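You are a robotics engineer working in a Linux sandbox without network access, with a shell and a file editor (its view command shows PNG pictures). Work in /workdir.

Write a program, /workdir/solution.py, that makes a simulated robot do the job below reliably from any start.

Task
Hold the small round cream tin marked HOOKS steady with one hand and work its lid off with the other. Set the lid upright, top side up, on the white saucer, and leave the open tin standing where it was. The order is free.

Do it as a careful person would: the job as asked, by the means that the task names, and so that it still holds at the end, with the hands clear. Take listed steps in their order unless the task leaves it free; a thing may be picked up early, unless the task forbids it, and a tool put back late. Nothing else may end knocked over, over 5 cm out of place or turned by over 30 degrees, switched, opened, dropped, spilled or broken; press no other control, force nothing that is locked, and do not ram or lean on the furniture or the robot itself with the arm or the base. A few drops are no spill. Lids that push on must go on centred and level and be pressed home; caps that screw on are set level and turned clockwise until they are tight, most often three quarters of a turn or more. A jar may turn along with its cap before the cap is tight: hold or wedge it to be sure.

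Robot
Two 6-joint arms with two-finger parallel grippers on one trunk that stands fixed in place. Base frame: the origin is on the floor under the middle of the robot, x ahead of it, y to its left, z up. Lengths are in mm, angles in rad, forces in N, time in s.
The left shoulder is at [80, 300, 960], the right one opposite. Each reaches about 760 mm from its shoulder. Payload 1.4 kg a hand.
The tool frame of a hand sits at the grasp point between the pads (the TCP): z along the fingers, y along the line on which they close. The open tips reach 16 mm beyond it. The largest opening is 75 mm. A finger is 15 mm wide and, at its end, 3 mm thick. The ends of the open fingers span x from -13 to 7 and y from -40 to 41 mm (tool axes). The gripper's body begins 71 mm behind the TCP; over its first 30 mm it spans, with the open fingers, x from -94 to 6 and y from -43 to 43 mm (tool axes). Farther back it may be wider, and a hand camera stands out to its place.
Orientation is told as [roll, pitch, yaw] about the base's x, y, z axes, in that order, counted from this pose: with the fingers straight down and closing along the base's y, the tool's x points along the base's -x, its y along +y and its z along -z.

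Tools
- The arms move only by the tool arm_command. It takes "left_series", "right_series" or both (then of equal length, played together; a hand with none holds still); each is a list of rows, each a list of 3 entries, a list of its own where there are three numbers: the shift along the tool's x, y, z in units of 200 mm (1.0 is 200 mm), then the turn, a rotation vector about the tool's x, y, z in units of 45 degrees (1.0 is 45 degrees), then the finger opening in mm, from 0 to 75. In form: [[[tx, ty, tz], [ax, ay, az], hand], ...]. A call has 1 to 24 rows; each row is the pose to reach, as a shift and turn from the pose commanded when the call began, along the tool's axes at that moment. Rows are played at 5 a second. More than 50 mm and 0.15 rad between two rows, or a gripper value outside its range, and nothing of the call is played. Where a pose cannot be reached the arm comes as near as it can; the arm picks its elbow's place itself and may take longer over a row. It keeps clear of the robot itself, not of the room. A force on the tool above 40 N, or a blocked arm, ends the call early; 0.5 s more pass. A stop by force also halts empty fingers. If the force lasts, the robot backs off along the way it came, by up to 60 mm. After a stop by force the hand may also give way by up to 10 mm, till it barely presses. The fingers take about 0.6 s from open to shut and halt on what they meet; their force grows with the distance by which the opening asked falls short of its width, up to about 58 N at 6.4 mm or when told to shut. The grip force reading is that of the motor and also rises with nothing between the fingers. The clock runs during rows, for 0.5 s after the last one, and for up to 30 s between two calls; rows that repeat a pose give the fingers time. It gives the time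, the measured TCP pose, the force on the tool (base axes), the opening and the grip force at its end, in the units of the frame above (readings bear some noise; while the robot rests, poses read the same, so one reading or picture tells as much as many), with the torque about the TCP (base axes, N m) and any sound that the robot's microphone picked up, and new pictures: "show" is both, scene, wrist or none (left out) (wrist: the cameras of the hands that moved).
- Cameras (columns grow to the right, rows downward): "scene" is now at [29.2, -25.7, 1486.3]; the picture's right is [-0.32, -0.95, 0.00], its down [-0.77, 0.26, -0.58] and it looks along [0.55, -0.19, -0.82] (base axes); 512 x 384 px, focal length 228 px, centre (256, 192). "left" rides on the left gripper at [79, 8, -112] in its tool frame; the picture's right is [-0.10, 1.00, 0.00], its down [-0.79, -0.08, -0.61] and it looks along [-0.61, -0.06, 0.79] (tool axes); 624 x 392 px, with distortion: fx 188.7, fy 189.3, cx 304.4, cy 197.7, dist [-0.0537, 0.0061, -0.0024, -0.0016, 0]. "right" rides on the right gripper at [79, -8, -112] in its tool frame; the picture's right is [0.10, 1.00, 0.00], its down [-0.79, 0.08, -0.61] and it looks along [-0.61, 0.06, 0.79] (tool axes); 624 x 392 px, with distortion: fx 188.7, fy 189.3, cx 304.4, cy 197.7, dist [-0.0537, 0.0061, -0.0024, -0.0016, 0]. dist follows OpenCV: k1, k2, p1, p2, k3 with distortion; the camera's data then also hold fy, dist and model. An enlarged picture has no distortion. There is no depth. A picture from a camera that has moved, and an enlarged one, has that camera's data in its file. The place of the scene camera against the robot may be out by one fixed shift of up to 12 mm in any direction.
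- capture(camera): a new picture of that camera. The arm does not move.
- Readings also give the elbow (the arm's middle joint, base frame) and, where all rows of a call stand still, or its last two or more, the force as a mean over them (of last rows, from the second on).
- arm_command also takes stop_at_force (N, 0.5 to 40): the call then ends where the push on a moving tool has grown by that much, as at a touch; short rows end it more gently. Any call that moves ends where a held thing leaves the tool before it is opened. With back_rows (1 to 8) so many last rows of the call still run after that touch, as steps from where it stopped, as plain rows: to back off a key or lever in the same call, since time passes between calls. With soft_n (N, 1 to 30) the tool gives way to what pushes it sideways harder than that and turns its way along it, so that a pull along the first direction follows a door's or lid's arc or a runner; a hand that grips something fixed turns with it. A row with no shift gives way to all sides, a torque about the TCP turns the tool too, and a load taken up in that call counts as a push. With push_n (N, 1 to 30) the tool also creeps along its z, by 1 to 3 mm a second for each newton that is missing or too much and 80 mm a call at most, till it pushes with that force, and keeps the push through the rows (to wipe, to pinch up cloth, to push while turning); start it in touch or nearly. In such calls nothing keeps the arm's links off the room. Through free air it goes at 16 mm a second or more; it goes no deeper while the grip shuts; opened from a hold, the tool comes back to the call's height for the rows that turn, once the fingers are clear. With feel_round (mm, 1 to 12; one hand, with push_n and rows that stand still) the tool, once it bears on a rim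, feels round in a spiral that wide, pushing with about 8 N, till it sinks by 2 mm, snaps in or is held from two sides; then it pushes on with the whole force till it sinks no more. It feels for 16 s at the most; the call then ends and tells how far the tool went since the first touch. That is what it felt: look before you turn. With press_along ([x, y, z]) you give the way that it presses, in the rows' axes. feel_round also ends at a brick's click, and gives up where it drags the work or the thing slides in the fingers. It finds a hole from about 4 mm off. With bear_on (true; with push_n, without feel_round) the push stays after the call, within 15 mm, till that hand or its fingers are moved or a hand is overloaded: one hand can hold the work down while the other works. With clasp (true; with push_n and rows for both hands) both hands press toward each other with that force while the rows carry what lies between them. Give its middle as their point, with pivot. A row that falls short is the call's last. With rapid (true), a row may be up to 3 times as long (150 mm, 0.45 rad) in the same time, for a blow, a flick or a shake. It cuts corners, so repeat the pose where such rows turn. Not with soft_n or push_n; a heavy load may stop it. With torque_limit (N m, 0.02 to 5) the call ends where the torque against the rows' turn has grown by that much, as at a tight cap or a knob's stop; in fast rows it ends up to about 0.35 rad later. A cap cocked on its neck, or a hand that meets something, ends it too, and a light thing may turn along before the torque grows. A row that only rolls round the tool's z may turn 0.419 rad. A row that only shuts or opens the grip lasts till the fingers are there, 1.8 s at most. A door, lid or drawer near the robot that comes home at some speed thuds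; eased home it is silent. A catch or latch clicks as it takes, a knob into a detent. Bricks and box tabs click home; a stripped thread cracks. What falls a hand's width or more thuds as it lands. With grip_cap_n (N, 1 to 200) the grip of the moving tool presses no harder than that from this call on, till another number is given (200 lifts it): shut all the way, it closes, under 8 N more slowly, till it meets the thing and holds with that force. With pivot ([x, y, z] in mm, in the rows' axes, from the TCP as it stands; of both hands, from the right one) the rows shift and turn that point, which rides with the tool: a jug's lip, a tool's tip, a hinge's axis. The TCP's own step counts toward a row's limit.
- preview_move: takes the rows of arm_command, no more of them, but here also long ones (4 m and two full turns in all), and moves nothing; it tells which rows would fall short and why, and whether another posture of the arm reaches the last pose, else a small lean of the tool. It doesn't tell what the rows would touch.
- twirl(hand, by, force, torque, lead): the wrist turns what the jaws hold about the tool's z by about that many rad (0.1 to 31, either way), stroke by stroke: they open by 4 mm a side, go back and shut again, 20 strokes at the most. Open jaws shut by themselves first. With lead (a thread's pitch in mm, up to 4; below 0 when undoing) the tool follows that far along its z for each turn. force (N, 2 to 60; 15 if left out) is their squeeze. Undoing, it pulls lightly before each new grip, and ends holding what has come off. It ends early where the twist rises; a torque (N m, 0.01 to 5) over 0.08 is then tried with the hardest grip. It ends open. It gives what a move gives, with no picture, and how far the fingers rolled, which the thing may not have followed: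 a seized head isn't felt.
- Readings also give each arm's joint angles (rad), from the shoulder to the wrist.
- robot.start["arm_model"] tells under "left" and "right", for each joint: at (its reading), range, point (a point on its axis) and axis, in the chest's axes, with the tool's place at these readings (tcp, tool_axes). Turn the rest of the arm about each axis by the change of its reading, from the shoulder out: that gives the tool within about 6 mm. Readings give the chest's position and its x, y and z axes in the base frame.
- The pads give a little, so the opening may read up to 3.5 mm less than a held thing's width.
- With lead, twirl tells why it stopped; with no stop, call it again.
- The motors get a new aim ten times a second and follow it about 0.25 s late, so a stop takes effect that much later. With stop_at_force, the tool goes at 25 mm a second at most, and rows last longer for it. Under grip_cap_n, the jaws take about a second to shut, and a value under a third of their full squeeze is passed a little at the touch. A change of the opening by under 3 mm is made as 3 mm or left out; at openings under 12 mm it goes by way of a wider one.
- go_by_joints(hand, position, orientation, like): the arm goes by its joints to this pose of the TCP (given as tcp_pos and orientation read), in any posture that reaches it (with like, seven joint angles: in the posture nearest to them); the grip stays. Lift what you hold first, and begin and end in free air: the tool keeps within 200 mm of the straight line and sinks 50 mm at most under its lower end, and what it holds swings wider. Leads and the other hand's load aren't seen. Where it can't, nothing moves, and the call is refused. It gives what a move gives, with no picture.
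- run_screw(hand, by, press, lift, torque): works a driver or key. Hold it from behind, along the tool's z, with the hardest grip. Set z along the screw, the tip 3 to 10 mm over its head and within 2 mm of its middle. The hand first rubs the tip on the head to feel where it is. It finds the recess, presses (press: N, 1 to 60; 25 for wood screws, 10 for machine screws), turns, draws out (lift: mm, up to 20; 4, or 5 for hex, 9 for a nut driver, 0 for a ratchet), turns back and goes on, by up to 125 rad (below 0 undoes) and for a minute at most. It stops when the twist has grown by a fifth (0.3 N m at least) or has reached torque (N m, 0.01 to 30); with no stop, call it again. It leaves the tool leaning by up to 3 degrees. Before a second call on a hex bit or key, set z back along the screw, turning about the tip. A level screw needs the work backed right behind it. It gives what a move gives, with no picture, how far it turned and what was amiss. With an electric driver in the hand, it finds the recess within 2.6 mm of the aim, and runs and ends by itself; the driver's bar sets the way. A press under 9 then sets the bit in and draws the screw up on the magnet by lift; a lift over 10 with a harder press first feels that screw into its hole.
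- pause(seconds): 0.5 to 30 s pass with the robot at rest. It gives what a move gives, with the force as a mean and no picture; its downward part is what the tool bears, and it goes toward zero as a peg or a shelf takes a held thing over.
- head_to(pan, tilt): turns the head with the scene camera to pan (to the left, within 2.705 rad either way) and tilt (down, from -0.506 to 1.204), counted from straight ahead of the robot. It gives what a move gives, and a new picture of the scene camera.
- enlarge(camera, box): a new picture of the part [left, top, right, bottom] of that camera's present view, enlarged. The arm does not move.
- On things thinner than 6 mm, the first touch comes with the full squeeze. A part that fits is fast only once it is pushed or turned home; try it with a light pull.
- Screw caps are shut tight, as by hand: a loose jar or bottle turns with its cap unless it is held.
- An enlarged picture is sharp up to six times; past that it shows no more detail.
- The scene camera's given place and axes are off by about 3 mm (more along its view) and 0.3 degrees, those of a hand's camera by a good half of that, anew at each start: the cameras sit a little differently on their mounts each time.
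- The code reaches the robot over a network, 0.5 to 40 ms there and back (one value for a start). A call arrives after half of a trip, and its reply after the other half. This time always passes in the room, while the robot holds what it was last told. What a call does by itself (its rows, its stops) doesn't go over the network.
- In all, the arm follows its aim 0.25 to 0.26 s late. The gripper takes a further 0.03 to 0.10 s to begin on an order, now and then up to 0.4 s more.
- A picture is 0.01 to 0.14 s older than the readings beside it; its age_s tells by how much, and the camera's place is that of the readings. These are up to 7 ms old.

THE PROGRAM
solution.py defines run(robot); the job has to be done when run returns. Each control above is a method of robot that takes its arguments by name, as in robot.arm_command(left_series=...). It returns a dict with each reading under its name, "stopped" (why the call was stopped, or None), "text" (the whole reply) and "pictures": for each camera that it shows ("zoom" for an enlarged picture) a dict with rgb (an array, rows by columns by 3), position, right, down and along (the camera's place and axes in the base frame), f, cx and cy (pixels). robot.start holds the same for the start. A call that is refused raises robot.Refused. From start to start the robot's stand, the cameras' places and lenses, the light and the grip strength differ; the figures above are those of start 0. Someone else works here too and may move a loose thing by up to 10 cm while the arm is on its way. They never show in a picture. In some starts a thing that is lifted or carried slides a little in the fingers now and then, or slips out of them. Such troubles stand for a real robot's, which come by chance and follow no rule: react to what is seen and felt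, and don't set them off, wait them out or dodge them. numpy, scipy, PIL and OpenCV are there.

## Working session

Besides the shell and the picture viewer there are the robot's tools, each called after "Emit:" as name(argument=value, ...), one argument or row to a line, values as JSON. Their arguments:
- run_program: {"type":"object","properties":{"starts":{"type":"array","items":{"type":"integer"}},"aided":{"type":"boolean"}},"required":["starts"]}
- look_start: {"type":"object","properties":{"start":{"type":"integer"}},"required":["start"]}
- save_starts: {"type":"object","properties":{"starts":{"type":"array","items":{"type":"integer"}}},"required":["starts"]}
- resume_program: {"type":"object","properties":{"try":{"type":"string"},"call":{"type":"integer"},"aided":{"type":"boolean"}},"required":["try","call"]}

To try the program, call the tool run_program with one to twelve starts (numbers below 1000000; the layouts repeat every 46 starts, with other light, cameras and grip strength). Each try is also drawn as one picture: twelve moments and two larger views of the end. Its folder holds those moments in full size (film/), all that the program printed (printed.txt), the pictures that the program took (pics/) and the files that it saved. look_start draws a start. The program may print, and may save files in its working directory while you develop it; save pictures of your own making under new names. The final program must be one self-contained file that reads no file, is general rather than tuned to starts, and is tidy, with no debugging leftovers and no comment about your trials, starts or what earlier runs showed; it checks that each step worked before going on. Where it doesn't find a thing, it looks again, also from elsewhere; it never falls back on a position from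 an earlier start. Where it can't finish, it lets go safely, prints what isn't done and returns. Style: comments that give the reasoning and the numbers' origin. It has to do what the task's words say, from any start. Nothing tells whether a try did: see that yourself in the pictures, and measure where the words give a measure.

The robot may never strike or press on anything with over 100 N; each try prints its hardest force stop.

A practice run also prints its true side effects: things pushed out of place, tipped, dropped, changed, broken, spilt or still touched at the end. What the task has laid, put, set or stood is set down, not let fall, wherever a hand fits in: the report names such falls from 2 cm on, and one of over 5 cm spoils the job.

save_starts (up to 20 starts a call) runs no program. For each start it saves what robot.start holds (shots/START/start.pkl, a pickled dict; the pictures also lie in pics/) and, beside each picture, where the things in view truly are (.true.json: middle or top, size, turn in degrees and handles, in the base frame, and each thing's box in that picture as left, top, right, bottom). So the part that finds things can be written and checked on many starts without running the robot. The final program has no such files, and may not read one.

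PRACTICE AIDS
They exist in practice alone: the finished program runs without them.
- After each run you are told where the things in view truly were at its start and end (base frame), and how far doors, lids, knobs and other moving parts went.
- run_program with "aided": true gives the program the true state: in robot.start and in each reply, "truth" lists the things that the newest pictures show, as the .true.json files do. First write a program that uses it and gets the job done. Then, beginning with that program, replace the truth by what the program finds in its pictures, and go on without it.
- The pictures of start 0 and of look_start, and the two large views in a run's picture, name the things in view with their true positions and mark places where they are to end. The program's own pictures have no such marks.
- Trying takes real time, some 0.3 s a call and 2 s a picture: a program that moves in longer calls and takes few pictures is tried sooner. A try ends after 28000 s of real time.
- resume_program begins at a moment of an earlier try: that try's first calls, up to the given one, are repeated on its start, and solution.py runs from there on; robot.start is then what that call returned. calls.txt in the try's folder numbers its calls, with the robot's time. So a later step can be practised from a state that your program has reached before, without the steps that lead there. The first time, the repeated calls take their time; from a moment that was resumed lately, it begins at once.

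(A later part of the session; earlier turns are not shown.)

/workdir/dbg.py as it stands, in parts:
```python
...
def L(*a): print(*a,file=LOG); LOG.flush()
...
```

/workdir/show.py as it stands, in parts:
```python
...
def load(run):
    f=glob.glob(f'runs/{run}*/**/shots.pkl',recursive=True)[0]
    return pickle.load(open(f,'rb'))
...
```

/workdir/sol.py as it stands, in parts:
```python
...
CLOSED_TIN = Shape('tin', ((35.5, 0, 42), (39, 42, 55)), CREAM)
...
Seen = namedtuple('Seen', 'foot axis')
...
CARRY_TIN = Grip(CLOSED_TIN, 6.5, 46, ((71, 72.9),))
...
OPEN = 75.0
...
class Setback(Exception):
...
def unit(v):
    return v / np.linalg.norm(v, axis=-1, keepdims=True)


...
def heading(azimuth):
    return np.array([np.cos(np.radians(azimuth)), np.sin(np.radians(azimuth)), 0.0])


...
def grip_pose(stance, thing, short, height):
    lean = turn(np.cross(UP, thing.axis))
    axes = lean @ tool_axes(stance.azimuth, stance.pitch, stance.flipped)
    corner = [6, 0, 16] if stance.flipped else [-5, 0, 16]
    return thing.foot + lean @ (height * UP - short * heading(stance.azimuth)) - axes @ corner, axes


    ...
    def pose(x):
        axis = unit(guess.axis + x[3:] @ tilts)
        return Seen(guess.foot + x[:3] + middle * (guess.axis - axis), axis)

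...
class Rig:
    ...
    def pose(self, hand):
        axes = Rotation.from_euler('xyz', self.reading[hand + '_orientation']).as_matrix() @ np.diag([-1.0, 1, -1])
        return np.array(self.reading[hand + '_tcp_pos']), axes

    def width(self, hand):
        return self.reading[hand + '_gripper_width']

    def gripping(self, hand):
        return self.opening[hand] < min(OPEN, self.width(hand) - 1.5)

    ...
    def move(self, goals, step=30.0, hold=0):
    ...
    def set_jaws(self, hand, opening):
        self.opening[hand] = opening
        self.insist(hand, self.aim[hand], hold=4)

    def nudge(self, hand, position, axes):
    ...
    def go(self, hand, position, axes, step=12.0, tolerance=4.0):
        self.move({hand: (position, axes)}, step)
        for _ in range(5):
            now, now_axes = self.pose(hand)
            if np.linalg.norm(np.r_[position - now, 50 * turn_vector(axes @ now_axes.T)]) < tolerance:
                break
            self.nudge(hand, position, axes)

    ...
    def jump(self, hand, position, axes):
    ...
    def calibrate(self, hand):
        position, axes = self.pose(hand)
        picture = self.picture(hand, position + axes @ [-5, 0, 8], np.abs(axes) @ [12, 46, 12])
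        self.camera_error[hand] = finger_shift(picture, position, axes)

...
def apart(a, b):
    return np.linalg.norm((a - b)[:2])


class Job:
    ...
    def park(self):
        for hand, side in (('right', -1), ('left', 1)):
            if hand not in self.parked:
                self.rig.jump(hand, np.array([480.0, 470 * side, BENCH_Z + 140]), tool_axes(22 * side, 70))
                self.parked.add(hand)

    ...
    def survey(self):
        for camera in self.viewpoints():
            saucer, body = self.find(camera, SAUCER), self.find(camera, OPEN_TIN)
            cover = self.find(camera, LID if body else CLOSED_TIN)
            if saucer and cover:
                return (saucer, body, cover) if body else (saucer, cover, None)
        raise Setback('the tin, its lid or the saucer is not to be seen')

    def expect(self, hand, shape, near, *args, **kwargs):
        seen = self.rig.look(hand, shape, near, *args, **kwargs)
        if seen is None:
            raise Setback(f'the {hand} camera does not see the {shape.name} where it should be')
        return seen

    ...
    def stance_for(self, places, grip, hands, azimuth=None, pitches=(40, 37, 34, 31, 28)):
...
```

```bash
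cd /workdir && cat > lg.sh <<'E'
#!/bin/bash
# short view of a log: lg.sh RUN [from] [to]
sed -n "${2:-1},${3:-9999}p" runs/$1/log.txt | grep -v "look [0-9]* scene\|^  jump\|^PARK" | sed -e 's/ saucer\[[^]]*\]y-*[0-9]*t[0-9]*//' -e 's/p=\[[^]]*\] p-aim/pa/' -e 's/rot=\[[^]]*\] //' -e 's/CLOSED_TIN/CT/' -e 's/  */ /g' | cut -c1-${W:-230}
E
chmod +x lg.sh; ./lg.sh 023_start5 | head -64
```

```text
calib left [ 1.8 -0. -0.6]
calib right [ 1.6 0.4 -3.6]
FETCH_TIN 12 6.6 []
TAKE 12 6.6 [(22, 40)]
 look 15 right #2 CT [669.1 -45.4 861.4] ax[ 0.9 -2.8] q=0.94 sc=0.60 s=77.9 side=8.0 h=100.3 th=40.8 roll=-2.6 w=75.0 | tin[670. -50. 886.]y-90t0 in lid[670. -50. 908.]y-90t0
 go 17 13.5 n=2 err=[ 0.5 -0.5 -1.3] [-0.3 -0. 0.2] r pa=[-1.4 -1.7 6. ] F=[-2.8 -1.9 1.3] w=75.0 g=0.1
 look 18 right #3 CT [669.2 -45.1 860.4] ax[ 1. -2.8] q=0.90 sc=0.68 s=62.1 side=-0.5 h=76.1 th=39.8 roll=0.2 w=75.0 | tin[670. -50. 886.]y-90t0 in lid[670. -50. 908.]y-90t0
 go 20 15.7 n=2 err=[-0.7 0.5 -0. ] [-0.1 -0. 0.1] r pa=[ 0.1 -1. 5.1] F=[-1.2 -0.2 -0.7] w=75.0 g=0.1
 look 21 right #4 CT [670.6 -48.8 860.9] ax[ 0.8 -2.8] q=0.90 sc=0.68 s=27.7 side=-3.1 h=49.5 th=40.2 roll=0.2 w=75.0 | tin[670. -50. 886.]y-90t0 in lid[670. -50. 908.]y-90t0
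 look 24 right #5 CT [671.9 -49.9 860.6] ax[ 0.8 -2.8] q=0.85 sc=0.63 s=17.1 side=-1.7 h=47.8 th=40.3 roll=-0.0 w=75.0 | tin[671. -49. 886.]y-89t0 in lid[671. -49. 908.]y-89t0
 !! 28 21.6 stopped in row 5 (right hand): the held thing left the tool; the commanded pose is now the measured one ['stopped in row 5 (right hand): the held thing left the tool; the commanded pose is now the measured one']
 xx move a move ended early (stopped in row 5 (right hand): the held thing left the tool; the commanded pose is now the measured one)
 jaws 29 r pa=[2.7 1.4 7.6] F=[4.7 1.4 2. ] w=70.5 g=52.8
 SQ right CT False 70.5
 jaws 30 r pa=[1.4 0.8 4.9] F=[2.6 0. 0.7] w=75.0 g=0.2
 go 32 26.5 n=2 err=[-0.5 0.5 2.4] [ 0.1 -0.2 0.1] r pa=[ 0.5 0.4 -9.6] F=[-0.2 0.1 -0.9] w=75.0 g=0.1
 look 33 right #6 CT [680.8 -44.9 861.9] ax[ 0.7 -2.9] q=0.78 sc=0.56 s=38.3 side=2.3 h=46.5 th=40.3 roll=-0.1 w=75.0 | tin[680. -46. 886.]y-96t0 in lid[680. -46. 908.]y-96t0
 go 35 28.8 n=2 err=[-0.1 -1. -0.3] [ 0.1 0. -0.1] r pa=[-0.8 2.7 5. ] F=[-4. -0.7 0.3] w=75.0 g=0.1
 look 36 right #7 CT [680.3 -46.5 862.8] ax[ 0.6 -2.8] q=0.93 sc=0.60 s=26.5 side=-1.9 h=49.3 th=40.1 roll=0.1 w=75.0 | tin[680. -46. 886.]y-96t0 in lid[680. -46. 908.]y-96t0
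 look 39 right #8 CT [680. -44.7 862.2] ax[ 0.6 -2.8] q=0.85 sc=0.61 s=16.9 side=1.2 h=48.6 th=39.9 roll=-0.2 w=75.0 | tin[680. -46. 886.]y-96t0 in lid[680. -46. 908.]y-96t0
 jaws 43 r pa=[ 0.2 -0.3 6.9] F=[-3.4 -2.3 1.2] w=71.5 g=3.4
 SQ right CT False 71.5
 jaws 44 r pa=[ 0.2 -0.3 6.8] F=[-1.5 -0.7 -0.1] w=74.5 g=0.1
 go 47 38.7 n=3 err=[-0.1 -0.2 1.2] [-0. -0. 0.] r pa=[ -3.5 2.3 -14.9] F=[-4.8 -0.9 -1.7] w=74.5 g=0.0
 look 48 right #9 CT [688.5 -42.1 864. ] ax[ 0.5 -2.9] q=0.68 sc=0.57 s=36.8 side=-2.4 h=47.1 th=40.2 roll=-0.1 w=74.5 | tin[689. -42. 886.]y-89t0 in lid[689. -42. 908.]y-89t0
 go 50 40.6 n=2 err=[-0.1 -0.4 2.2] [ 0.2 -0.3 0.2] r pa=[ 1.8 -0.5 6.3] F=[2. 0.5 0.8] w=74.5 g=0.0
 look 51 right #10 CT [688.5 -39.5 862.3] ax[ 0.5 -2.8] q=0.88 sc=0.68 s=29.5 side=2.3 h=49.4 th=40.3 roll=0.1 w=74.5 | tin[689. -42. 886.]y-89t0 in lid[689. -42. 908.]y-89t0
 look 54 right #11 CT [688.4 -40.2 861.9] ax[ 0.6 -2.7] q=0.85 sc=0.65 s=16.8 side=-0.5 h=50.1 th=39.8 roll=0.0 w=74.5 | tin[689. -42. 886.]y-89t0 in lid[689. -42. 908.]y-89t0
 jaws 58 r pa=[ 1.8 -0.3 6.7] F=[-5.8 -2. 0.1] w=71.5 g=2.8
 SQ right CT False 71.5
 jaws 59 r pa=[ 1.3 -0.5 6.6] F=[-3.7 -2.3 -0.3] w=75.0 g=0.1
 go 61 50.2 n=2 err=[ 0.5 -0.6 1.6] [-0.1 -0.2 -0.2] r pa=[ -1.6 0.8 -10.7] F=[ 7.9 3.4 -0.6] w=75.0 g=0.1
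 look 62 right #12 CT [698.3 -36.7 863.4] ax[ 0.6 -2.8] q=0.72 sc=0.55 s=39.0 side=-2.2 h=46.9 th=40.2 roll=0.0 w=75.0 | tin[698. -36. 886.]y-91t0 in lid[698. -36. 908.]y-91t0
 xx take the right hand gets no firm grip on the tin
 xx take the right hand gets no firm grip on the tin
 xx fetch_tin the right hand gets no firm grip on the tin
LET_GO 62 50.2 []
RELEASE 62 50.2 []
 jaws 64 r pa=[-0.3 0.7 0.1] F=[-4.6 -1.8 -0.6] w=75.0 g=0.1
FETCH_TIN 74 59.5 []
TAKE 74 59.5 [(22, 34)]
 look 77 right #15 CT [696.9 -31.4 861.2] ax[ 0.6 -2.4] q=0.88 sc=0.65 s=77.2 side=8.1 h=114.1 th=33.5 roll=-2.2 w=75.0 | tin[698. -36. 886.]y-91t0 in lid[698. -36. 908.]y-91t0
 go 79 66.5 n=2 err=[-1.4 -0.3 -3.6] [-0.5 0.6 0.1] r pa=[-1.3 -3.4 4.8] F=[-5.2 -1.6 -0.2] w=75.0 g=0.0
 look 80 right #16 CT [697.3 -31.6 861.1] ax[ 0.7 -2.4] q=0.88 sc=0.75 s=60.4 side=-0.3 h=77.8 th=33.3 roll=0.2 w=75.0 | tin[698. -36. 886.]y-91t0 in lid[698. -36. 908.]y-91t0
 go 85 71.0 n=5 err=[ 0.3 -0.5 1.9] [ 0.2 0.1 -0.2] r pa=[-1.8 -1.3 -9.7] F=[ 0.1 -0.1 -1.6] w=75.0 g=0.1
 look 86 right #17 CT [698.4 -34.4 862.4] ax[ 0.5 -2.5] q=0.86 sc=0.59 s=28.3 side=-3.6 h=46.7 th=34.2 roll=-0.2 w=75.0 | tin[698. -36. 886.]y-91t0 in lid[698. -36. 908.]y-91t0
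 look 89 right #18 CT [700.1 -35.8 861.3] ax[ 0.5 -2.6] q=0.75 sc=0.54 s=17.6 side=-1.7 h=46.9 th=34.1 roll=-0.3 w=75.0 | tin[698. -35. 886.]y-91t0 in lid[698. -35. 908.]y-91t0
 jaws 93 r pa=[0.9 0.1 7.2] F=[-7. -2.2 0.3] w=71.5 g=3.0
 SQ right CT False 71.5
 jaws 94 r pa=[ 1.4 -0.3 6.3] F=[2.1 0. 1. ] w=74.5 g=0.0
 go 96 79.9 n=2 err=[ 0.4 -0.1 1.4] [ 0.1 -0. 0.1] r pa=[ -1. 0.1 -11.9] F=[ 2. 0.8 -1.8] w=74.5 g=0.0
 look 97 right #19 CT [706.3 -29.8 862.7] ax[ 0.4 -2.6] q=0.73 sc=0.57 s=36.8 side=3.4 h=47.4 th=34.1 roll=-0.1 w=74.5 | tin[705. -30. 886.]y-96t0 in lid[705. -30. 908.]y-96t0
 go 99 82.2 n=2 err=[-1.3 -0.3 -2.7] [0.1 0.3 0.1] r pa=[0.4 1.2 6.5] F=[-13. -5.2 -1.2] w=74.5 g=0.0
 look 100 right #20 CT [706.1 -31.5 863. ] ax[ 0.3 -2.6] q=0.88 sc=0.67 s=26.1 side=-0.8 h=52.4 th=33.9 roll=-0.1 w=74.5 | tin[705. -30. 886.]y-96t0 in lid[705. -30. 908.]y-96t0
 look 103 right #21 CT [704.5 -29.6 863.3] ax[ 0.1 -2.6] q=0.75 sc=0.63 s=16.2 side=0.9 h=52.1 th=33.7 roll=-0.2 w=74.5 | tin[705. -30. 886.]y-96t0 in lid[705. -30. 908.]y-96t0
 jaws 107 r pa=[ 0.4 -1.9 6.4] F=[-5.1 -3.1 0. ] w=69.5 g=0.1
 SQ right CT False 69.5
 jaws 108 r pa=[ 0.5 -1.9 6.6] F=[-0.3 -0.2 1.3] w=74.5 g=0.1
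 go 111 92.0 n=3 err=[ 0.4 -1.1 -0.8] [-0. 0. -0.1] r pa=[ -0.8 -1.4 -14.3] F=[ 5.8 1.4 -1.4] w=74.5 g=0.1
 look 112 right #22 CT [716.5 -20.6 865.3] ax[ 0.1 -2.8] q=0.75 sc=0.56 s=43.2 side=-0.2 h=49.3 th=34.1 roll=-0.1 w=74.5 | tin[718. -22. 886.]y-105t0 in lid[718. -22. 908.]y-105t0
 xx take the right hand gets no firm grip on the tin
 xx take the right hand gets no firm grip on the tin
 xx fetch_tin the right hand gets no firm grip on the tin
LET_GO 112 92.0 []
```

```bash
cd /workdir && ./lg.sh 023_start3 | head -24
```

```text
calib left [-1.5 0.6 2.8]
calib right [-2. 1.5 1.1]
FETCH_TIN 12 6.7 []
TAKE 12 6.7 [(25, 37)]
 look 15 right #2 CT [669.2 -2.9 842. ] ax[ 4.4 -1.3] q=0.92 sc=0.57 s=87.7 side=-0.3 h=130.2 th=32.6 roll=-3.0 w=75.1 | tin[670. 0. 886.]y-90t0 in lid[670. 0. 908.]y-90t0
 go 17 13.8 n=2 err=[ 0.5 -1.3 -0.9] [-0.2 0.2 -0.2] r pa=[-1.6 2. 5.5] F=[0.3 0.7 0.6] w=75.1 g=0.0
 look 18 right #3 CT [672.2 -2.5 844.9] ax[ 4.1 -1.2] q=0.92 sc=0.69 s=63.9 side=-2.5 h=71.9 th=37.0 roll=0.3 w=75.1 | tin[670. 0. 886.]y-90t0 in lid[670. 0. 908.]y-90t0
 go 20 16.0 n=2 err=[-0.3 -0.6 -0.3] [0.1 0.1 0.2] r pa=[-1. 0.9 5.3] F=[-7.6 -3.6 -1.1] w=75.1 g=0.1
 look 21 right #4 CT [673.1 -0.6 847. ] ax[ 4. -1.2] q=0.88 sc=0.63 s=29.4 side=1.2 h=48.3 th=37.0 roll=-0.1 w=75.1 | tin[670. 0. 886.]y-90t0 in lid[670. 0. 908.]y-90t0
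 look 24 right #5 CT [672.8 0.7 848. ] ax[ 4.1 -1.2] q=0.76 sc=0.65 s=16.4 side=0.3 h=46.9 th=36.9 roll=0.1 w=75.1 | tin[670. 0. 886.]y-90t0 in lid[670. 0. 908.]y-90t0
 jaws 28 r pa=[ 0.4 -0.7 7.4] F=[-3.6 -2.6 0. ] w=72.2 g=12.8
 SQ right CT False 72.2
 jaws 29 r pa=[ 0.4 -0.6 7.3] F=[-5. -2.5 -0.3] w=75.1 g=0.0
 go 31 24.9 n=2 err=[-0.7 0.5 1. ] [ 0.1 -0.1 0.1] r pa=[ -0.1 -0.9 -12.6] F=[ 4.2 2.4 -1. ] w=75.1 g=0.1
 look 32 right #6 CT [676.8 1.4 848. ] ax[ 4. -1.3] q=0.77 sc=0.65 s=31.8 side=-0.3 h=48.9 th=37.3 roll=-0.1 w=75.1 | tin[674. 2. 886.]y-89t0 in lid[674. 2. 908.]y-89t0
 xx take the right hand gets no firm grip on the tin
 xx take the right hand gets no firm grip on the tin
 xx fetch_tin the right hand gets no firm grip on the tin
LET_GO 32 24.9 []
RELEASE 32 24.9 []
 jaws 34 r pa=[-0.4 -0.4 -1.3] F=[ 0.6 -1.1 -0.1] w=75.1 g=0.0
FETCH_TIN 44 34.3 []
TAKE 44 34.3 [(25, 37)]
 look 47 right #9 CT [673. -0.8 842.1] ax[ 4.3 -1.4] q=0.92 sc=0.56 s=87.6 side=0.5 h=130.9 th=32.8 roll=-3.0 w=75.1 | tin[674. 2. 886.]y-89t0 in lid[674. 2. 908.]y-89t0
```

```bash
cd /workdir && cat > expD.py <<'E'

def TT():
    t=[t for t in STATE['truth'] if t['name']=='tin'][0]; return np.array(t['centre'][:2]),t['yaw']
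def G(rig,h,thing):
    p,R=rig.pose(h); t=p+R@([6,0,16] if R[2,0]>0 else [-5,0,16]); f,a=thing; u=unit(R[:,2]-a*(R[:,2]@a))
    return np.array([(f-t)@u,(f-t)@np.cross(a,u),(t-f)@a])
def exp(self):
    rig=self.rig; self.park(); rig.calibrate('right'); h='right'; saucer,thing,_=self.survey(); REC=[]
    rng=np.random.default_rng(int(abs(rig.camera_error[h][0])*1e6))
    base=self.stance_for([thing],CARRY_TIN,['right'],pitches=[37,34]); rig.jump(h,*grip_pose(base,thing,93,110)); thing=self.expect(h,CLOSED_TIN,thing,(45,45,30),.1)
    rig.go(h,*grip_pose(base,thing,68,76)); thing=self.expect(h,CLOSED_TIN,thing,lean=.1); home=thing.foot-70*heading(base.azimuth); near=False
    try:
     for k in range(14):
      try:
        H=[46,49,52][k%3]
        st_=base._replace(azimuth=base.azimuth+rng.uniform(-11.25,11.25)*(k>0),pitch=40 if near else base.pitch)
        rig.go(h,*grip_pose(st_,thing,28,H+4),tolerance=3); thing=self.expect(h,CLOSED_TIN,thing); p0,y0=TT(); tr=[]; u=heading(st_.azimuth)
        for s in (22,16):
            rig.nudge(h,*grip_pose(st_,thing,s,H+1))
        t0=thing=self.expect(h,CLOSED_TIN,thing)
        for s in (12,9,6.5,4,2):
            rig.nudge(h,*grip_pose(st_,t0,s,H))
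            if s<=9:
                thing=self.expect(h,CLOSED_TIN,thing); g=G(rig,h,thing); mv=(thing.foot-t0.foot)@u; tr.append((*g,mv,np.linalg.norm(TT()[0]-p0)))
                if mv>2.5: break
        y1=TT()[1]; out=[]; shot=len(SHOTS)-1; pose=rig.pose(h); p1=TT()[0]
        rig.set_jaws(h,71); out.append((rig.width(h),rig.reading[h+'_grasp_force']))
        if rig.width(h)>71.8:
            rig.set_jaws(h,66.5); out.append((rig.width(h),rig.reading[h+'_grasp_force']))
            rig.set_jaws(h,66.5); out.append((rig.width(h),rig.reading[h+'_grasp_force']))
        thing=self.expect(h,CLOSED_TIN,thing,(28,28,6))
        REC.append(dict(az=st_.azimuth,H=H,tr=tr,out=out,shot=shot,pose=pose,yaw=y1,yaw2=TT()[1],s=G(rig,h,thing),slid=np.linalg.norm(TT()[0]-p1),pitch=st_.pitch,cal=rig.camera_error[h]))
        L('RES',f"ph {(st_.azimuth-y1)%22.5:4.1f} H{H}",' '.join('%.1f/%.1f/%.0f m%.1f/%.0f'%t for t in tr),out,f"s={G(rig,h,thing)[0]:.1f} dyaw {y1-y0:.0f} {TT()[1]-y1:.0f}")
        if rig.gripping(h) and len(out)>1 and apart(home,thing.foot)>15:
            p,R=rig.pose(h); rig.go(h,p+(home-thing.foot)*[1,1,0],R,8); near=True; thing=self.expect(h,CLOSED_TIN,Seen(thing.foot+rig.pose(h)[0]-p,thing.axis),(20,20,12),.05)
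            rig.move({h:rig.pose(h)})
        rig.set_jaws(h,OPEN)
        rig.go(h,*grip_pose(st_,thing,28,H+4))
      except Setback as e:
        L('RES setback',e); rig.set_jaws(h,OPEN); thing=self.expect(h,CLOSED_TIN,thing,(60,60,10))
    finally: pickle.dump(REC,open('rec.pkl','wb')); print(len(REC))
Job.run=exp
E
cat sol.py dbg.py expD.py > solution.py
```

```text
(no output)
```

Emit:
run_program(
  starts=[2,3,5,4,7,10,13,16],
  aided=true,
)

```text
start 2: the program ran to its end; ended at 141 s after 182 calls; force stops 0; side effects: none; picture: runs/024_start2/film.png
truly, at the start (base frame, mm): tin middle [670.0, -50.0, 886.0], turned -90.0 degrees; pink-rimmed saucer middle [630.0, -250.0, 868.0], turned -90.0 degrees; tin lid middle [670.0, -50.0, 908.0], turned -90.0 degrees; marker pen middle [780.0, -360.0, 869.0], turned -82.0 degrees; contents card middle [805.0, -220.0, 860.0], turned -90.0 degrees; rabbit figurine middle [809.0, 421.0, 910.0], turned 160.0 degrees; wrapped bundle middle [830.0, 300.0, 888.0], turned -80.0 degrees
truly, at the end (base frame, mm): tin middle [714.0, -32.0, 886.0], turned -134.0 degrees; tin lid middle [714.0, -32.0, 908.0], turned -134.0 degrees; rubber stamp middle [790.0, -70.0, 898.0], turned -90.0 degrees; ink pad middle [875.0, -80.0, 866.0], turned -90.0 degrees; pink-rimmed saucer middle [630.0, -250.0, 868.0], turned -90.0 degrees; contents card middle [805.0, -220.0, 860.0], turned -90.0 degrees; small parcel middle [832.0, 110.0, 905.0], turned -90.0 degrees; parcel scale tare key middle [960.0, 40.0, 895.0], slid to -0.0 (shut 0.0, open 3.0); marker pen middle [780.0, -360.0, 869.0], turned -82.0 degrees; rabbit figurine middle [809.0, 421.0, 910.0], turned 160.0 degrees; teacup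 middle [811.0, 531.0, 891.0], turned 110.0 degrees; packing tape roll middle [890.0, -370.0, 884.0], turned -90.0 degrees; wrapped bundle middle [830.0, 300.0, 888.0], turned -80.0 degrees; teacup middle [819.0, 629.0, 891.0], turned -70.0 degrees; label dial middle [1072.0, -148.0, 955.0], turned to 0.0 degrees (shut 0.0, open 180.0); label printer print key middle [1060.0, -225.0, 951.0], slid to -0.0 (shut 0.0, open 3.0)
truly, parts that move: parcel scale tare key slides from 0 (shut) to 3 (open) mm: -0 at the start, -0 to -0 on the way, -0 at the end; label dial turns from 0 (shut) to 180 (open) degrees: 0 at the start, 0 to 0 on the way, 0 at the end; label printer print key slides from 0 (shut) to 3 (open) mm: -0 at the start, -0 to -0 on the way, -0 at the end; label printer switch turns from 0 (shut) to 50 (open) degrees: -0 at the start, -0 to -0 on the way, -0 at the end
9
EXC Setback('the right camera does not see the tin where it should be')

start 3: the program ran to its end; ended at 203 s after 264 calls; force stops 0; side effects: none; picture: runs/024_start3/film.png
truly, at the start (base frame, mm): tin middle [670.0, 0.0, 886.0], turned -90.0 degrees; pink-rimmed saucer middle [630.0, -200.0, 868.0], turned -90.0 degrees; marker pen middle [780.0, -310.0, 869.0], turned -82.0 degrees; tin lid middle [670.0, 0.0, 908.0], turned -90.0 degrees; contents card middle [805.0, -170.0, 860.0], turned -90.0 degrees; wrapped bundle middle [830.0, 350.0, 888.0], turned -80.0 degrees; rabbit figurine middle [809.0, 471.0, 910.0], turned 160.0 degrees
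truly, at the end (base frame, mm): tin middle [616.0, -31.0, 886.0], turned -100.0 degrees; tin lid middle [616.0, -31.0, 908.0], turned -100.0 degrees; pink-rimmed saucer middle [630.0, -200.0, 868.0], turned -90.0 degrees; rubber stamp middle [790.0, -20.0, 898.0], turned -90.0 degrees; contents card middle [805.0, -170.0, 860.0], turned -90.0 degrees; ink pad middle [875.0, -30.0, 866.0], turned -90.0 degrees; small parcel middle [832.0, 160.0, 905.0], turned -90.0 degrees; marker pen middle [780.0, -310.0, 869.0], turned -82.0 degrees; rabbit figurine middle [809.0, 471.0, 910.0], turned 160.0 degrees; teacup middle [811.0, 581.0, 891.0], turned 110.0 degrees; wrapped bundle middle [830.0, 350.0, 888.0], turned -80.0 degrees; packing tape roll middle [890.0, -320.0, 884.0], turned -90.0 degrees; teacup middle [819.0, 679.0, 891.0], turned -70.0 degrees
truly, parts that move: parcel scale tare key slides from 0 (shut) to 3 (open) mm: -0 at the start, -0 to -0 on the way, -0 at the end; label dial turns from 0 (shut) to 180 (open) degrees: 0 at the start, 0 to 0 on the way, 0 at the end; label printer print key slides from 0 (shut) to 3 (open) mm: -0 at the start, -0 to -0 on the way, -0 at the end
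14

start 5: the program ran to its end; ended at 220 s after 277 calls; force stops 0; side effects: none; picture: runs/024_start5/film.png
truly, at the start (base frame, mm): tin middle [670.0, -50.0, 886.0], turned -90.0 degrees; pink-rimmed saucer middle [630.0, -250.0, 868.0], turned -90.0 degrees; tin lid middle [670.0, -50.0, 908.0], turned -90.0 degrees; marker pen middle [780.0, -360.0, 869.0], turned -82.0 degrees; contents card middle [805.0, -220.0, 860.0], turned -90.0 degrees; rabbit figurine middle [809.0, 421.0, 910.0], turned 160.0 degrees; wrapped bundle middle [830.0, 300.0, 888.0], turned -80.0 degrees
truly, at the end (base frame, mm): tin middle [646.0, -51.0, 886.0], turned -76.0 degrees; tin lid middle [646.0, -51.0, 908.0], turned -76.0 degrees; rubber stamp middle [790.0, -70.0, 898.0], turned -90.0 degrees; pink-rimmed saucer middle [630.0, -250.0, 868.0], turned -90.0 degrees; contents card middle [805.0, -220.0, 860.0], turned -90.0 degrees; ink pad middle [875.0, -80.0, 866.0], turned -90.0 degrees; small parcel middle [832.0, 110.0, 905.0], turned -90.0 degrees; marker pen middle [780.0, -360.0, 869.0], turned -82.0 degrees; rabbit figurine middle [809.0, 421.0, 910.0], turned 160.0 degrees; teacup middle [811.0, 531.0, 891.0], turned 110.0 degrees; parcel scale tare key middle [960.0, 40.0, 895.0], slid to -0.0 (shut 0.0, open 3.0); teacup middle [819.0, 629.0, 891.0], turned -70.0 degrees; wrapped bundle middle [830.0, 300.0, 888.0], turned -80.0 degrees; packing tape roll middle [890.0, -370.0, 884.0], turned -90.0 degrees
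truly, parts that move: parcel scale tare key slides from 0 (shut) to 3 (open) mm: -0 at the start, -0 to -0 on the way, -0 at the end; label dial turns from 0 (shut) to 180 (open) degrees: 0 at the start, 0 to 0 on the way, 0 at the end; label printer print key slides from 0 (shut) to 3 (open) mm: -0 at the start, -0 to -0 on the way, -0 at the end
14

start 4: the program ran to its end; ended at 236 s after 295 calls; force stops 0; side effects: none; picture: runs/024_start4/film.png
truly, at the start (base frame, mm): tin middle [670.0, -100.0, 886.0], turned -90.0 degrees; pink-rimmed saucer middle [630.0, -300.0, 868.0], turned -90.0 degrees; tin lid middle [670.0, -100.0, 908.0], turned -90.0 degrees; marker pen middle [780.0, -410.0, 869.0], turned -82.0 degrees; contents card middle [805.0, -270.0, 860.0], turned -90.0 degrees; rabbit figurine middle [809.0, 371.0, 910.0], turned 160.0 degrees; rubber stamp middle [790.0, -120.0, 898.0], turned -90.0 degrees; wrapped bundle middle [830.0, 250.0, 888.0], turned -80.0 degrees
truly, at the end (base frame, mm): tin middle [609.0, -114.0, 886.0], turned -52.0 degrees; tin lid middle [609.0, -114.0, 908.0], turned -52.0 degrees; pink-rimmed saucer middle [630.0, -300.0, 868.0], turned -90.0 degrees; rubber stamp middle [790.0, -120.0, 898.0], turned -90.0 degrees; contents card middle [805.0, -270.0, 860.0], turned -90.0 degrees; ink pad middle [875.0, -130.0, 866.0], turned -90.0 degrees; small parcel middle [832.0, 60.0, 905.0], turned -90.0 degrees; teacup middle [811.0, 481.0, 891.0], turned 110.0 degrees; marker pen middle [780.0, -410.0, 869.0], turned -82.0 degrees; rabbit figurine middle [809.0, 371.0, 910.0], turned 160.0 degrees; teacup middle [819.0, 579.0, 891.0], turned -70.0 degrees; parcel scale tare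 key middle [960.0, -10.0, 895.0], slid to -0.0 (shut 0.0, open 3.0); wrapped bundle middle [830.0, 250.0, 888.0], turned -80.0 degrees; packing tape roll middle [890.0, -420.0, 884.0], turned -90.0 degrees
truly, parts that move: parcel scale tare key slides from 0 (shut) to 3 (open) mm: -0 at the start, -0 to -0 on the way, -0 at the end; label dial turns from 0 (shut) to 180 (open) degrees: 0 at the start, 0 to 0 on the way, 0 at the end; label printer print key slides from 0 (shut) to 3 (open) mm: -0 at the start, -0 to -0 on the way, -0 at the end
14

start 7: the program ran to its end; ended at 205 s after 252 calls; force stops 0; side effects: none; picture: runs/024_start7/film.png
truly, at the start (base frame, mm): tin middle [670.0, -100.0, 886.0], turned -90.0 degrees; pink-rimmed saucer middle [630.0, -300.0, 868.0], turned -90.0 degrees; tin lid middle [670.0, -100.0, 908.0], turned -90.0 degrees; marker pen middle [780.0, -410.0, 869.0], turned -82.0 degrees; contents card middle [805.0, -270.0, 860.0], turned -90.0 degrees; rabbit figurine middle [809.0, 371.0, 910.0], turned 160.0 degrees; rubber stamp middle [790.0, -120.0, 898.0], turned -90.0 degrees; wrapped bundle middle [830.0, 250.0, 888.0], turned -80.0 degrees
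truly, at the end (base frame, mm): tin middle [603.0, -116.0, 886.0], turned -83.0 degrees; tin lid middle [603.0, -116.0, 908.0], turned -83.0 degrees; pink-rimmed saucer middle [630.0, -300.0, 868.0], turned -90.0 degrees; rubber stamp middle [790.0, -120.0, 898.0], turned -90.0 degrees; contents card middle [805.0, -270.0, 860.0], turned -90.0 degrees; ink pad middle [875.0, -130.0, 866.0], turned -90.0 degrees; small parcel middle [832.0, 60.0, 905.0], turned -90.0 degrees; teacup middle [811.0, 481.0, 891.0], turned 110.0 degrees; marker pen middle [780.0, -410.0, 869.0], turned -82.0 degrees; rabbit figurine middle [809.0, 371.0, 910.0], turned 160.0 degrees; teacup middle [819.0, 579.0, 891.0], turned -70.0 degrees; parcel scale tare key middle [960.0, -10.0, 895.0], slid to -0.0 (shut 0.0, open 3.0); wrapped bundle middle [830.0, 250.0, 888.0], turned -80.0 degrees; packing tape roll middle [890.0, -420.0, 884.0], turned -90.0 degrees
truly, parts that move: parcel scale tare key slides from 0 (shut) to 3 (open) mm: -0 at the start, -0 to -0 on the way, -0 at the end; label dial turns from 0 (shut) to 180 (open) degrees: 0 at the start, 0 to 0 on the way, 0 at the end; label printer print key slides from 0 (shut) to 3 (open) mm: -0 at the start, -0 to -0 on the way, -0 at the end
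14

start 10: the program ran to its end; ended at 209 s after 266 calls; force stops 0; side effects: none; picture: runs/024_start10/film.png
truly, at the start (base frame, mm): tin middle [670.0, -100.0, 886.0], turned -90.0 degrees; pink-rimmed saucer middle [630.0, -300.0, 868.0], turned -90.0 degrees; tin lid middle [670.0, -100.0, 908.0], turned -90.0 degrees; marker pen middle [780.0, -410.0, 869.0], turned -82.0 degrees; contents card middle [805.0, -270.0, 860.0], turned -90.0 degrees; rabbit figurine middle [809.0, 371.0, 910.0], turned 160.0 degrees; rubber stamp middle [790.0, -120.0, 898.0], turned -90.0 degrees; wrapped bundle middle [830.0, 250.0, 888.0], turned -80.0 degrees
truly, at the end (base frame, mm): tin middle [605.0, -118.0, 886.0], turned -49.0 degrees; tin lid middle [605.0, -118.0, 908.0], turned -49.0 degrees; pink-rimmed saucer middle [630.0, -300.0, 868.0], turned -90.0 degrees; rubber stamp middle [790.0, -120.0, 898.0], turned -90.0 degrees; contents card middle [805.0, -270.0, 860.0], turned -90.0 degrees; ink pad middle [875.0, -130.0, 866.0], turned -90.0 degrees; small parcel middle [832.0, 60.0, 905.0], turned -90.0 degrees; teacup middle [811.0, 481.0, 891.0], turned 110.0 degrees; marker pen middle [780.0, -410.0, 869.0], turned -82.0 degrees; rabbit figurine middle [809.0, 371.0, 910.0], turned 160.0 degrees; teacup middle [819.0, 579.0, 891.0], turned -70.0 degrees; parcel scale tare key middle [960.0, -10.0, 895.0], slid to -0.0 (shut 0.0, open 3.0); wrapped bundle middle [830.0, 250.0, 888.0], turned -80.0 degrees; packing tape roll middle [890.0, -420.0, 884.0], turned -90.0 degrees
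truly, parts that move: parcel scale tare key slides from 0 (shut) to 3 (open) mm: -0 at the start, -0 to -0 on the way, -0 at the end; label dial turns from 0 (shut) to 180 (open) degrees: 0 at the start, 0 to 0 on the way, 0 at the end; label printer print key slides from 0 (shut) to 3 (open) mm: -0 at the start, -0 to -0 on the way, -0 at the end
14

start 13: the program ran to its end; ended at 229 s after 278 calls; force stops 0; side effects: none; picture: runs/024_start13/film.png
truly, at the start (base frame, mm): tin middle [670.0, -100.0, 886.0], turned -90.0 degrees; pink-rimmed saucer middle [630.0, -300.0, 868.0], turned -90.0 degrees; tin lid middle [670.0, -100.0, 908.0], turned -90.0 degrees; marker pen middle [780.0, -410.0, 869.0], turned -82.0 degrees; contents card middle [805.0, -270.0, 860.0], turned -90.0 degrees; rabbit figurine middle [809.0, 371.0, 910.0], turned 160.0 degrees; rubber stamp middle [790.0, -120.0, 898.0], turned -90.0 degrees; wrapped bundle middle [830.0, 250.0, 888.0], turned -80.0 degrees
truly, at the end (base frame, mm): tin middle [613.0, -118.0, 886.0], turned -142.0 degrees; tin lid middle [613.0, -118.0, 908.0], turned -142.0 degrees; pink-rimmed saucer middle [630.0, -300.0, 868.0], turned -90.0 degrees; rubber stamp middle [790.0, -120.0, 898.0], turned -90.0 degrees; contents card middle [805.0, -270.0, 860.0], turned -90.0 degrees; ink pad middle [875.0, -130.0, 866.0], turned -90.0 degrees; small parcel middle [832.0, 60.0, 905.0], turned -90.0 degrees; marker pen middle [780.0, -410.0, 869.0], turned -82.0 degrees; teacup middle [811.0, 481.0, 891.0], turned 110.0 degrees; rabbit figurine middle [809.0, 371.0, 910.0], turned 160.0 degrees; teacup middle [819.0, 579.0, 891.0], turned -70.0 degrees; parcel scale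 tare key middle [960.0, -10.0, 895.0], slid to -0.0 (shut 0.0, open 3.0); packing tape roll middle [890.0, -420.0, 884.0], turned -90.0 degrees; wrapped bundle middle [830.0, 250.0, 888.0], turned -80.0 degrees
truly, parts that move: parcel scale tare key slides from 0 (shut) to 3 (open) mm: -0 at the start, -0 to -0 on the way, -0 at the end; label dial turns from 0 (shut) to 180 (open) degrees: 0 at the start, 0 to 0 on the way, 0 at the end; label printer print key slides from 0 (shut) to 3 (open) mm: -0 at the start, -0 to -0 on the way, -0 at the end
14

start 16: the program ran to its end; ended at 222 s after 276 calls; force stops 0; side effects: none; picture: runs/024_start16/film.png
truly, at the start (base frame, mm): tin middle [670.0, -100.0, 886.0], turned -90.0 degrees; pink-rimmed saucer middle [630.0, -300.0, 868.0], turned -90.0 degrees; tin lid middle [670.0, -100.0, 908.0], turned -90.0 degrees; marker pen middle [780.0, -410.0, 869.0], turned -82.0 degrees; contents card middle [805.0, -270.0, 860.0], turned -90.0 degrees; rabbit figurine middle [809.0, 371.0, 910.0], turned 160.0 degrees; rubber stamp middle [790.0, -120.0, 898.0], turned -90.0 degrees; wrapped bundle middle [830.0, 250.0, 888.0], turned -80.0 degrees
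truly, at the end (base frame, mm): tin middle [606.0, -121.0, 886.0], turned -108.0 degrees; tin lid middle [606.0, -121.0, 908.0], turned -108.0 degrees; pink-rimmed saucer middle [630.0, -300.0, 868.0], turned -90.0 degrees; rubber stamp middle [790.0, -120.0, 898.0], turned -90.0 degrees; contents card middle [805.0, -270.0, 860.0], turned -90.0 degrees; ink pad middle [875.0, -130.0, 866.0], turned -90.0 degrees; small parcel middle [832.0, 60.0, 905.0], turned -90.0 degrees; teacup middle [811.0, 481.0, 891.0], turned 110.0 degrees; rabbit figurine middle [809.0, 371.0, 910.0], turned 160.0 degrees; marker pen middle [780.0, -410.0, 869.0], turned -82.0 degrees; teacup middle [819.0, 579.0, 891.0], turned -70.0 degrees; parcel scale tare key middle [960.0, -10.0, 895.0], slid to -0.0 (shut 0.0, open 3.0); wrapped bundle middle [830.0, 250.0, 888.0], turned -80.0 degrees; packing tape roll middle [890.0, -420.0, 884.0], turned -90.0 degrees
truly, parts that move: parcel scale tare key slides from 0 (shut) to 3 (open) mm: -0 at the start, -0 to -0 on the way, -0 at the end; label dial turns from 0 (shut) to 180 (open) degrees: 0 at the start, 0 to 0 on the way, 0 at the end; label printer print key slides from 0 (shut) to 3 (open) mm: -0 at the start, -0 to -0 on the way, -0 at the end
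14
```

```bash
cd /workdir && cat > anaD.py <<'E'
import pickle,glob,sys,numpy as np
rows=[]
for d in sorted(glob.glob(f'runs/{sys.argv[1]}_*')):
    R=pickle.load(open(d+'/rec.pkl','rb'))
    print(d,np.round(R[0]['cal'],1))
    for r in sorted(R,key=lambda r:(r['az']-r['yaw'])%22.5):
        t=r['tr'][-1]
        print(f"  ph{(r['az']-r['yaw'])%22.5:5.1f} h{t[2]:.0f} p{r['pitch']} s={t[0]:4.1f} m{t[3]:.0f} ->",' '.join(f'{w}/{g:.0f}' for w,g in r['out']),f"s={r['s'][0]:.1f} slid{r['slid']:.0f} dy{r['yaw2']-r['yaw']:.0f}")
E
python3 anaD.py 024
```

```text
runs/024_start10 [0.4 0.2 0.6]
  ph  1.9 h53 p40 s=11.3 m3 -> 70.0/0 s=36.3 slid25 dy34
  ph  2.8 h49 p40 s= 9.9 m3 -> 74.0/15 73.5/48 73.5/48 s=9.8 slid1 dy0
  ph  3.7 h49 p40 s=10.4 m3 -> 74.0/16 73.5/49 73.5/49 s=10.0 slid0 dy0
  ph  4.7 h47 p40 s=10.3 m4 -> 71.8/4 s=13.7 slid5 dy6
  ph  6.7 h46 p40 s= 9.7 m3 -> 72.5/8 72.0/33 72.0/33 s=11.9 slid3 dy3
  ph  9.4 h46 p40 s=11.0 m4 -> 71.2/6 s=14.9 slid4 dy-6
  ph 10.5 h52 p40 s=11.0 m4 -> 73.8/19 73.5/49 73.5/49 s=10.9 slid0 dy1
  ph 12.1 h49 p40 s= 9.8 m3 -> 74.0/15 70.5/26 70.5/26 s=14.8 slid5 dy-8
  ph 12.5 h55 p40 s=10.5 m3 -> 70.0/0 s=27.8 slid16 dy9
  ph 12.9 h49 p40 s=12.1 m4 -> 70.0/0 s=34.9 slid23 dy0
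  ph 13.9 h54 p40 s=11.3 m5 -> 70.0/0 s=27.6 slid17 dy-1
  ph 18.5 h48 p40 s= 8.8 m3 -> 73.5/15 73.0/39 73.0/39 s=9.5 slid1 dy0
  ph 18.9 h46 p37 s=10.1 m4 -> 72.0/5 70.8/30 70.8/29 s=13.9 slid4 dy-6
  ph 20.5 h48 p40 s= 9.3 m3 -> 74.0/15 73.5/49 73.5/49 s=9.0 slid0 dy0
runs/024_start13 [-0.1  1.2 -1.5]
  ph  2.7 h49 p40 s= 9.8 m4 -> 73.0/21 72.7/52 72.7/51 s=10.7 slid2 dy-1
  ph  2.8 h53 p40 s=11.7 m5 -> 69.3/12 s=17.9 slid8 dy-1
  ph  3.9 h52 p40 s=11.4 m6 -> 71.2/0 s=40.6 slid29 dy-34
  ph  4.2 h45 p40 s= 8.7 m5 -> 73.7/27 73.5/51 73.5/52 s=8.9 slid1 dy0
  ph  5.1 h46 p40 s= 9.3 m3 -> 73.7/26 73.6/52 73.5/52 s=9.5 slid1 dy0
  ph  7.6 h49 p37 s=10.0 m3 -> 73.2/21 72.7/51 72.7/51 s=10.3 slid0 dy1
  ph  8.2 h46 p40 s= 9.5 m3 -> 72.8/21 72.4/51 72.4/50 s=10.9 slid2 dy2
  ph 11.2 h52 p40 s=11.4 m5 -> 73.4/26 73.0/50 73.0/51 s=10.9 slid0 dy0
  ph 12.4 h48 p40 s=10.5 m5 -> 72.6/16 72.4/52 72.4/51 s=12.1 slid2 dy2
  ph 13.4 h50 p40 s=11.5 m3 -> 73.7/29 73.4/52 73.4/52 s=11.8 slid0 dy0
  ph 17.4 h47 p37 s=10.4 m4 -> 71.5/5 s=14.1 slid4 dy-6
  ph 18.1 h49 p40 s=12.3 m3 -> 71.0/0 s=16.9 slid5 dy4
  ph 20.0 h52 p40 s=11.5 m4 -> 73.5/27 73.2/51 73.2/51 s=11.0 slid0 dy0
  ph 21.9 h49 p40 s=11.3 m3 -> 72.7/16 70.1/32 70.1/32 s=15.8 slid4 dy-7
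runs/024_start16 [-1.   1.8 -1.5]
  ph  1.2 h44 p40 s= 8.8 m3 -> 73.4/20 73.0/56 73.0/55 s=8.4 slid1 dy-1
  ph  1.7 h48 p40 s= 9.9 m3 -> 73.6/17 73.1/55 73.1/55 s=9.7 slid1 dy0
  ph  2.0 h48 p40 s= 9.4 m3 -> 73.8/22 73.3/55 73.3/55 s=9.3 slid0 dy0
  ph  4.4 h51 p40 s=11.6 m3 -> 73.3/17 70.6/29 70.6/29 s=15.5 slid4 dy1
  ph  4.8 h49 p40 s= 9.2 m5 -> 73.4/20 72.9/56 72.9/55 s=9.3 slid1 dy0
  ph  6.3 h53 p40 s=11.4 m3 -> 71.7/5 s=15.2 slid4 dy3
  ph  6.4 h53 p40 s=11.7 m4 -> 70.0/0 s=28.1 slid18 dy1
  ph  7.5 h49 p40 s= 9.4 m4 -> 72.5/14 72.2/36 72.2/35 s=11.5 slid3 dy4
  ph  9.8 h52 p40 s=11.1 m5 -> 71.2/1 s=16.8 slid6 dy2
  ph 15.2 h53 p40 s=11.2 m3 -> 70.0/0 s=18.9 slid8 dy-10
  ph 15.4 h47 p37 s=11.1 m4 -> 73.3/19 72.9/44 72.9/44 s=11.6 slid0 dy-1
  ph 16.0 h45 p40 s=11.4 m5 -> 71.3/10 s=14.7 slid3 dy-5
  ph 18.4 h46 p40 s=11.4 m5 -> 71.3/8 s=15.5 slid4 dy-6
  ph 20.5 h47 p40 s= 9.1 m3 -> 73.9/22 73.5/56 73.5/55 s=8.9 slid0 dy0
runs/024_start2 [ 0.5  0.5 -1.3]
  ph  2.6 h47 p37 s= 8.8 m5 -> 70.4/52 s=13.9 slid7 dy1
  ph  6.1 h53 p40 s=11.3 m4 -> 71.1/0 s=43.4 slid34 dy-35
  ph  7.5 h50 p40 s=10.7 m3 -> 70.2/19 s=16.2 slid7 dy9
  ph  7.9 h47 p40 s=10.2 m5 -> 70.0/51 s=15.4 slid6 dy7
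  ph  8.1 h50 p37 s=10.3 m6 -> 73.7/35 73.5/57 73.5/56 s=10.2 slid0 dy-1
  ph  8.9 h52 p40 s=11.5 m3 -> 73.7/29 73.3/56 73.3/57 s=11.2 slid0 dy0
  ph 13.4 h47 p40 s=11.2 m4 -> 70.4/10 s=16.5 slid6 dy9
  ph 15.1 h51 p40 s=12.6 m3 -> 71.1/0 s=25.7 slid15 dy-3
  ph 21.3 h53 p40 s=11.7 m3 -> 71.1/0 s=31.7 slid20 dy-22
runs/024_start3 [-2.   1.8  1.2]
  ph  0.2 h46 p40 s= 8.8 m5 -> 72.5/12 72.2/37 72.2/36 s=11.6 slid3 dy-1
  ph  0.7 h46 p40 s= 9.6 m3 -> 72.2/7 71.4/34 71.4/34 s=12.9 slid3 dy0
  ph  1.0 h52 p40 s=11.2 m3 -> 69.9/0 s=25.2 slid14 dy2
  ph  3.6 h52 p40 s=11.2 m5 -> 71.0/0 s=24.1 slid14 dy3
  ph  3.9 h45 p37 s= 8.5 m3 -> 72.9/17 72.5/56 72.5/57 s=9.7 slid1 dy2
  ph  4.8 h53 p40 s=11.5 m5 -> 71.4/3 s=15.5 slid4 dy1
  ph  9.1 h49 p40 s=10.8 m5 -> 71.0/8 s=15.0 slid4 dy7
  ph 14.0 h48 p40 s=10.6 m4 -> 72.5/9 69.6/25 69.6/24 s=16.8 slid7 dy-10
  ph 14.3 h46 p40 s=11.9 m3 -> 71.0/0 s=16.6 slid6 dy-4
  ph 14.4 h49 p40 s=12.2 m3 -> 71.0/0 s=19.2 slid7 dy1
  ph 14.6 h50 p40 s=12.1 m4 -> 71.0/0 s=27.2 slid15 dy7
  ph 16.0 h52 p40 s=12.1 m4 -> 71.4/3 s=16.1 slid4 dy-2
  ph 19.1 h48 p40 s=10.4 m3 -> 72.2/8 71.8/36 71.8/36 s=13.1 slid3 dy-4
  ph 19.4 h46 p40 s= 9.7 m4 -> 72.2/12 71.8/36 71.8/36 s=11.8 slid2 dy-4
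runs/024_start4 [ 4.4  0.1 -0.9]
  ph  1.1 h46 p40 s= 8.9 m6 -> 73.3/18 72.6/45 72.6/44 s=10.1 slid1 dy2
  ph  2.5 h48 p37 s= 7.6 m4 -> 74.1/24 73.7/57 73.7/56 s=7.9 slid1 dy1
  ph  3.5 h49 p40 s=10.1 m3 -> 73.7/23 73.3/57 73.3/57 s=10.0 slid1 dy0
  ph  4.0 h46 p40 s= 8.5 m4 -> 73.7/23 73.3/56 73.3/56 s=8.4 slid0 dy0
  ph  6.5 h52 p40 s=10.4 m3 -> 73.0/16 72.2/36 72.2/36 s=13.0 slid3 dy0
  ph  7.3 h49 p40 s= 9.9 m3 -> 73.7/20 73.3/56 73.3/56 s=9.9 slid1 dy0
  ph  9.3 h49 p40 s=10.3 m4 -> 73.0/18 72.6/45 72.6/44 s=10.9 slid0 dy0
  ph 15.4 h51 p40 s=10.9 m4 -> 72.2/6 65.0/0 65.0/0 s=45.0 slid34 dy3
  ph 15.7 h45 p40 s=10.6 m4 -> 72.6/12 71.8/35 71.8/34 s=12.0 slid2 dy-3
  ph 15.9 h46 p37 s=11.2 m3 -> 71.1/0 s=19.7 slid8 dy5
  ph 16.2 h52 p40 s=10.9 m5 -> 69.9/0 s=29.3 slid19 dy11
  ph 17.5 h46 p40 s= 8.5 m6 -> 73.3/13 73.0/50 72.6/50 s=9.8 slid3 dy-2
  ph 18.6 h48 p40 s= 9.3 m5 -> 72.6/16 72.6/37 72.6/38 s=11.7 slid3 dy-3
  ph 18.9 h52 p40 s=11.1 m3 -> 70.7/0 s=29.1 slid18 dy2
runs/024_start5 [ 1.6  0.4 -3.5]
  ph  2.0 h46 p40 s= 8.3 m3 -> 73.8/28 73.5/56 73.5/55 s=8.1 slid0 dy0
  ph  4.8 h50 p40 s=10.3 m3 -> 73.8/22 73.2/55 73.2/55 s=10.2 slid1 dy0
  ph  9.6 h52 p40 s=11.2 m4 -> 73.2/22 72.8/54 72.8/54 s=11.5 slid2 dy1
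  ph  9.6 h52 p40 s=11.4 m5 -> 72.0/0 67.0/0 67.0/0 s=25.4 slid16 dy9
  ph 10.5 h47 p40 s=11.6 m3 -> 72.0/0 67.0/0 67.0/0 s=42.3 slid31 dy-10
  ph 10.9 h50 p40 s=10.8 m5 -> 73.0/16 71.8/50 71.8/50 s=12.8 slid2 dy3
  ph 13.6 h46 p40 s=11.7 m6 -> 72.0/0 67.0/0 67.0/0 s=25.7 slid16 dy15
  ph 14.5 h52 p40 s=11.3 m6 -> 72.0/5 71.0/33 71.0/34 s=15.3 slid5 dy-6
  ph 14.7 h48 p40 s=11.9 m6 -> 71.0/0 s=16.0 slid4 dy-2
  ph 15.0 h50 p40 s=11.1 m5 -> 70.0/5 s=17.3 slid7 dy-10
  ph 17.6 h46 p37 s=11.1 m5 -> 71.5/4 s=14.5 slid4 dy-6
  ph 18.9 h47 p40 s= 9.6 m3 -> 72.5/13 71.8/43 71.8/43 s=12.0 slid4 dy-2
  ph 19.4 h51 p40 s=10.9 m3 -> 73.5/25 73.0/55 73.0/54 s=10.9 slid1 dy0
  ph 22.1 h49 p37 s=10.2 m3 -> 73.5/22 73.2/55 73.2/55 s=9.7 slid1 dy0
runs/024_start7 [ 1.2  1.1 -0.1]
  ph  1.4 h49 p40 s= 9.6 m4 -> 73.6/18 73.2/41 73.2/40 s=10.2 slid1 dy-1
  ph  2.5 h53 p40 s=11.6 m3 -> 71.2/4 s=16.3 slid6 dy-1
  ph  4.2 h51 p37 s=11.5 m4 -> 72.8/11 71.6/31 71.6/31 s=12.8 slid1 dy0
  ph  5.6 h53 p40 s=11.9 m3 -> 70.0/0 s=32.7 slid22 dy-26
  ph  7.1 h53 p40 s=11.8 m3 -> 70.4/2 s=17.7 slid6 dy-3
  ph  7.5 h46 p40 s= 9.5 m4 -> 73.2/17 72.8/41 72.8/41 s=10.2 slid1 dy2
  ph  8.2 h46 p40 s=10.6 m3 -> 72.0/12 71.6/35 71.6/35 s=12.9 slid3 dy5
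  ph  8.5 h46 p40 s=10.7 m3 -> 71.2/7 s=15.1 slid4 dy6
  ph 13.2 h49 p40 s=12.2 m5 -> 70.0/0 s=35.6 slid24 dy2
  ph 14.7 h50 p40 s=12.2 m3 -> 71.2/0 s=21.2 slid10 dy7
  ph 16.0 h52 p40 s=11.8 m6 -> 73.6/20 73.2/50 73.2/50 s=11.7 slid1 dy0
  ph 16.0 h45 p37 s=11.9 m4 -> 71.6/3 s=15.4 slid4 dy-5
  ph 17.9 h47 p40 s=12.6 m3 -> 71.2/0 s=25.3 slid15 dy18
  ph 20.1 h51 p40 s=11.5 m4 -> 73.6/20 73.2/50 73.2/51 s=11.3 slid0 dy0
```

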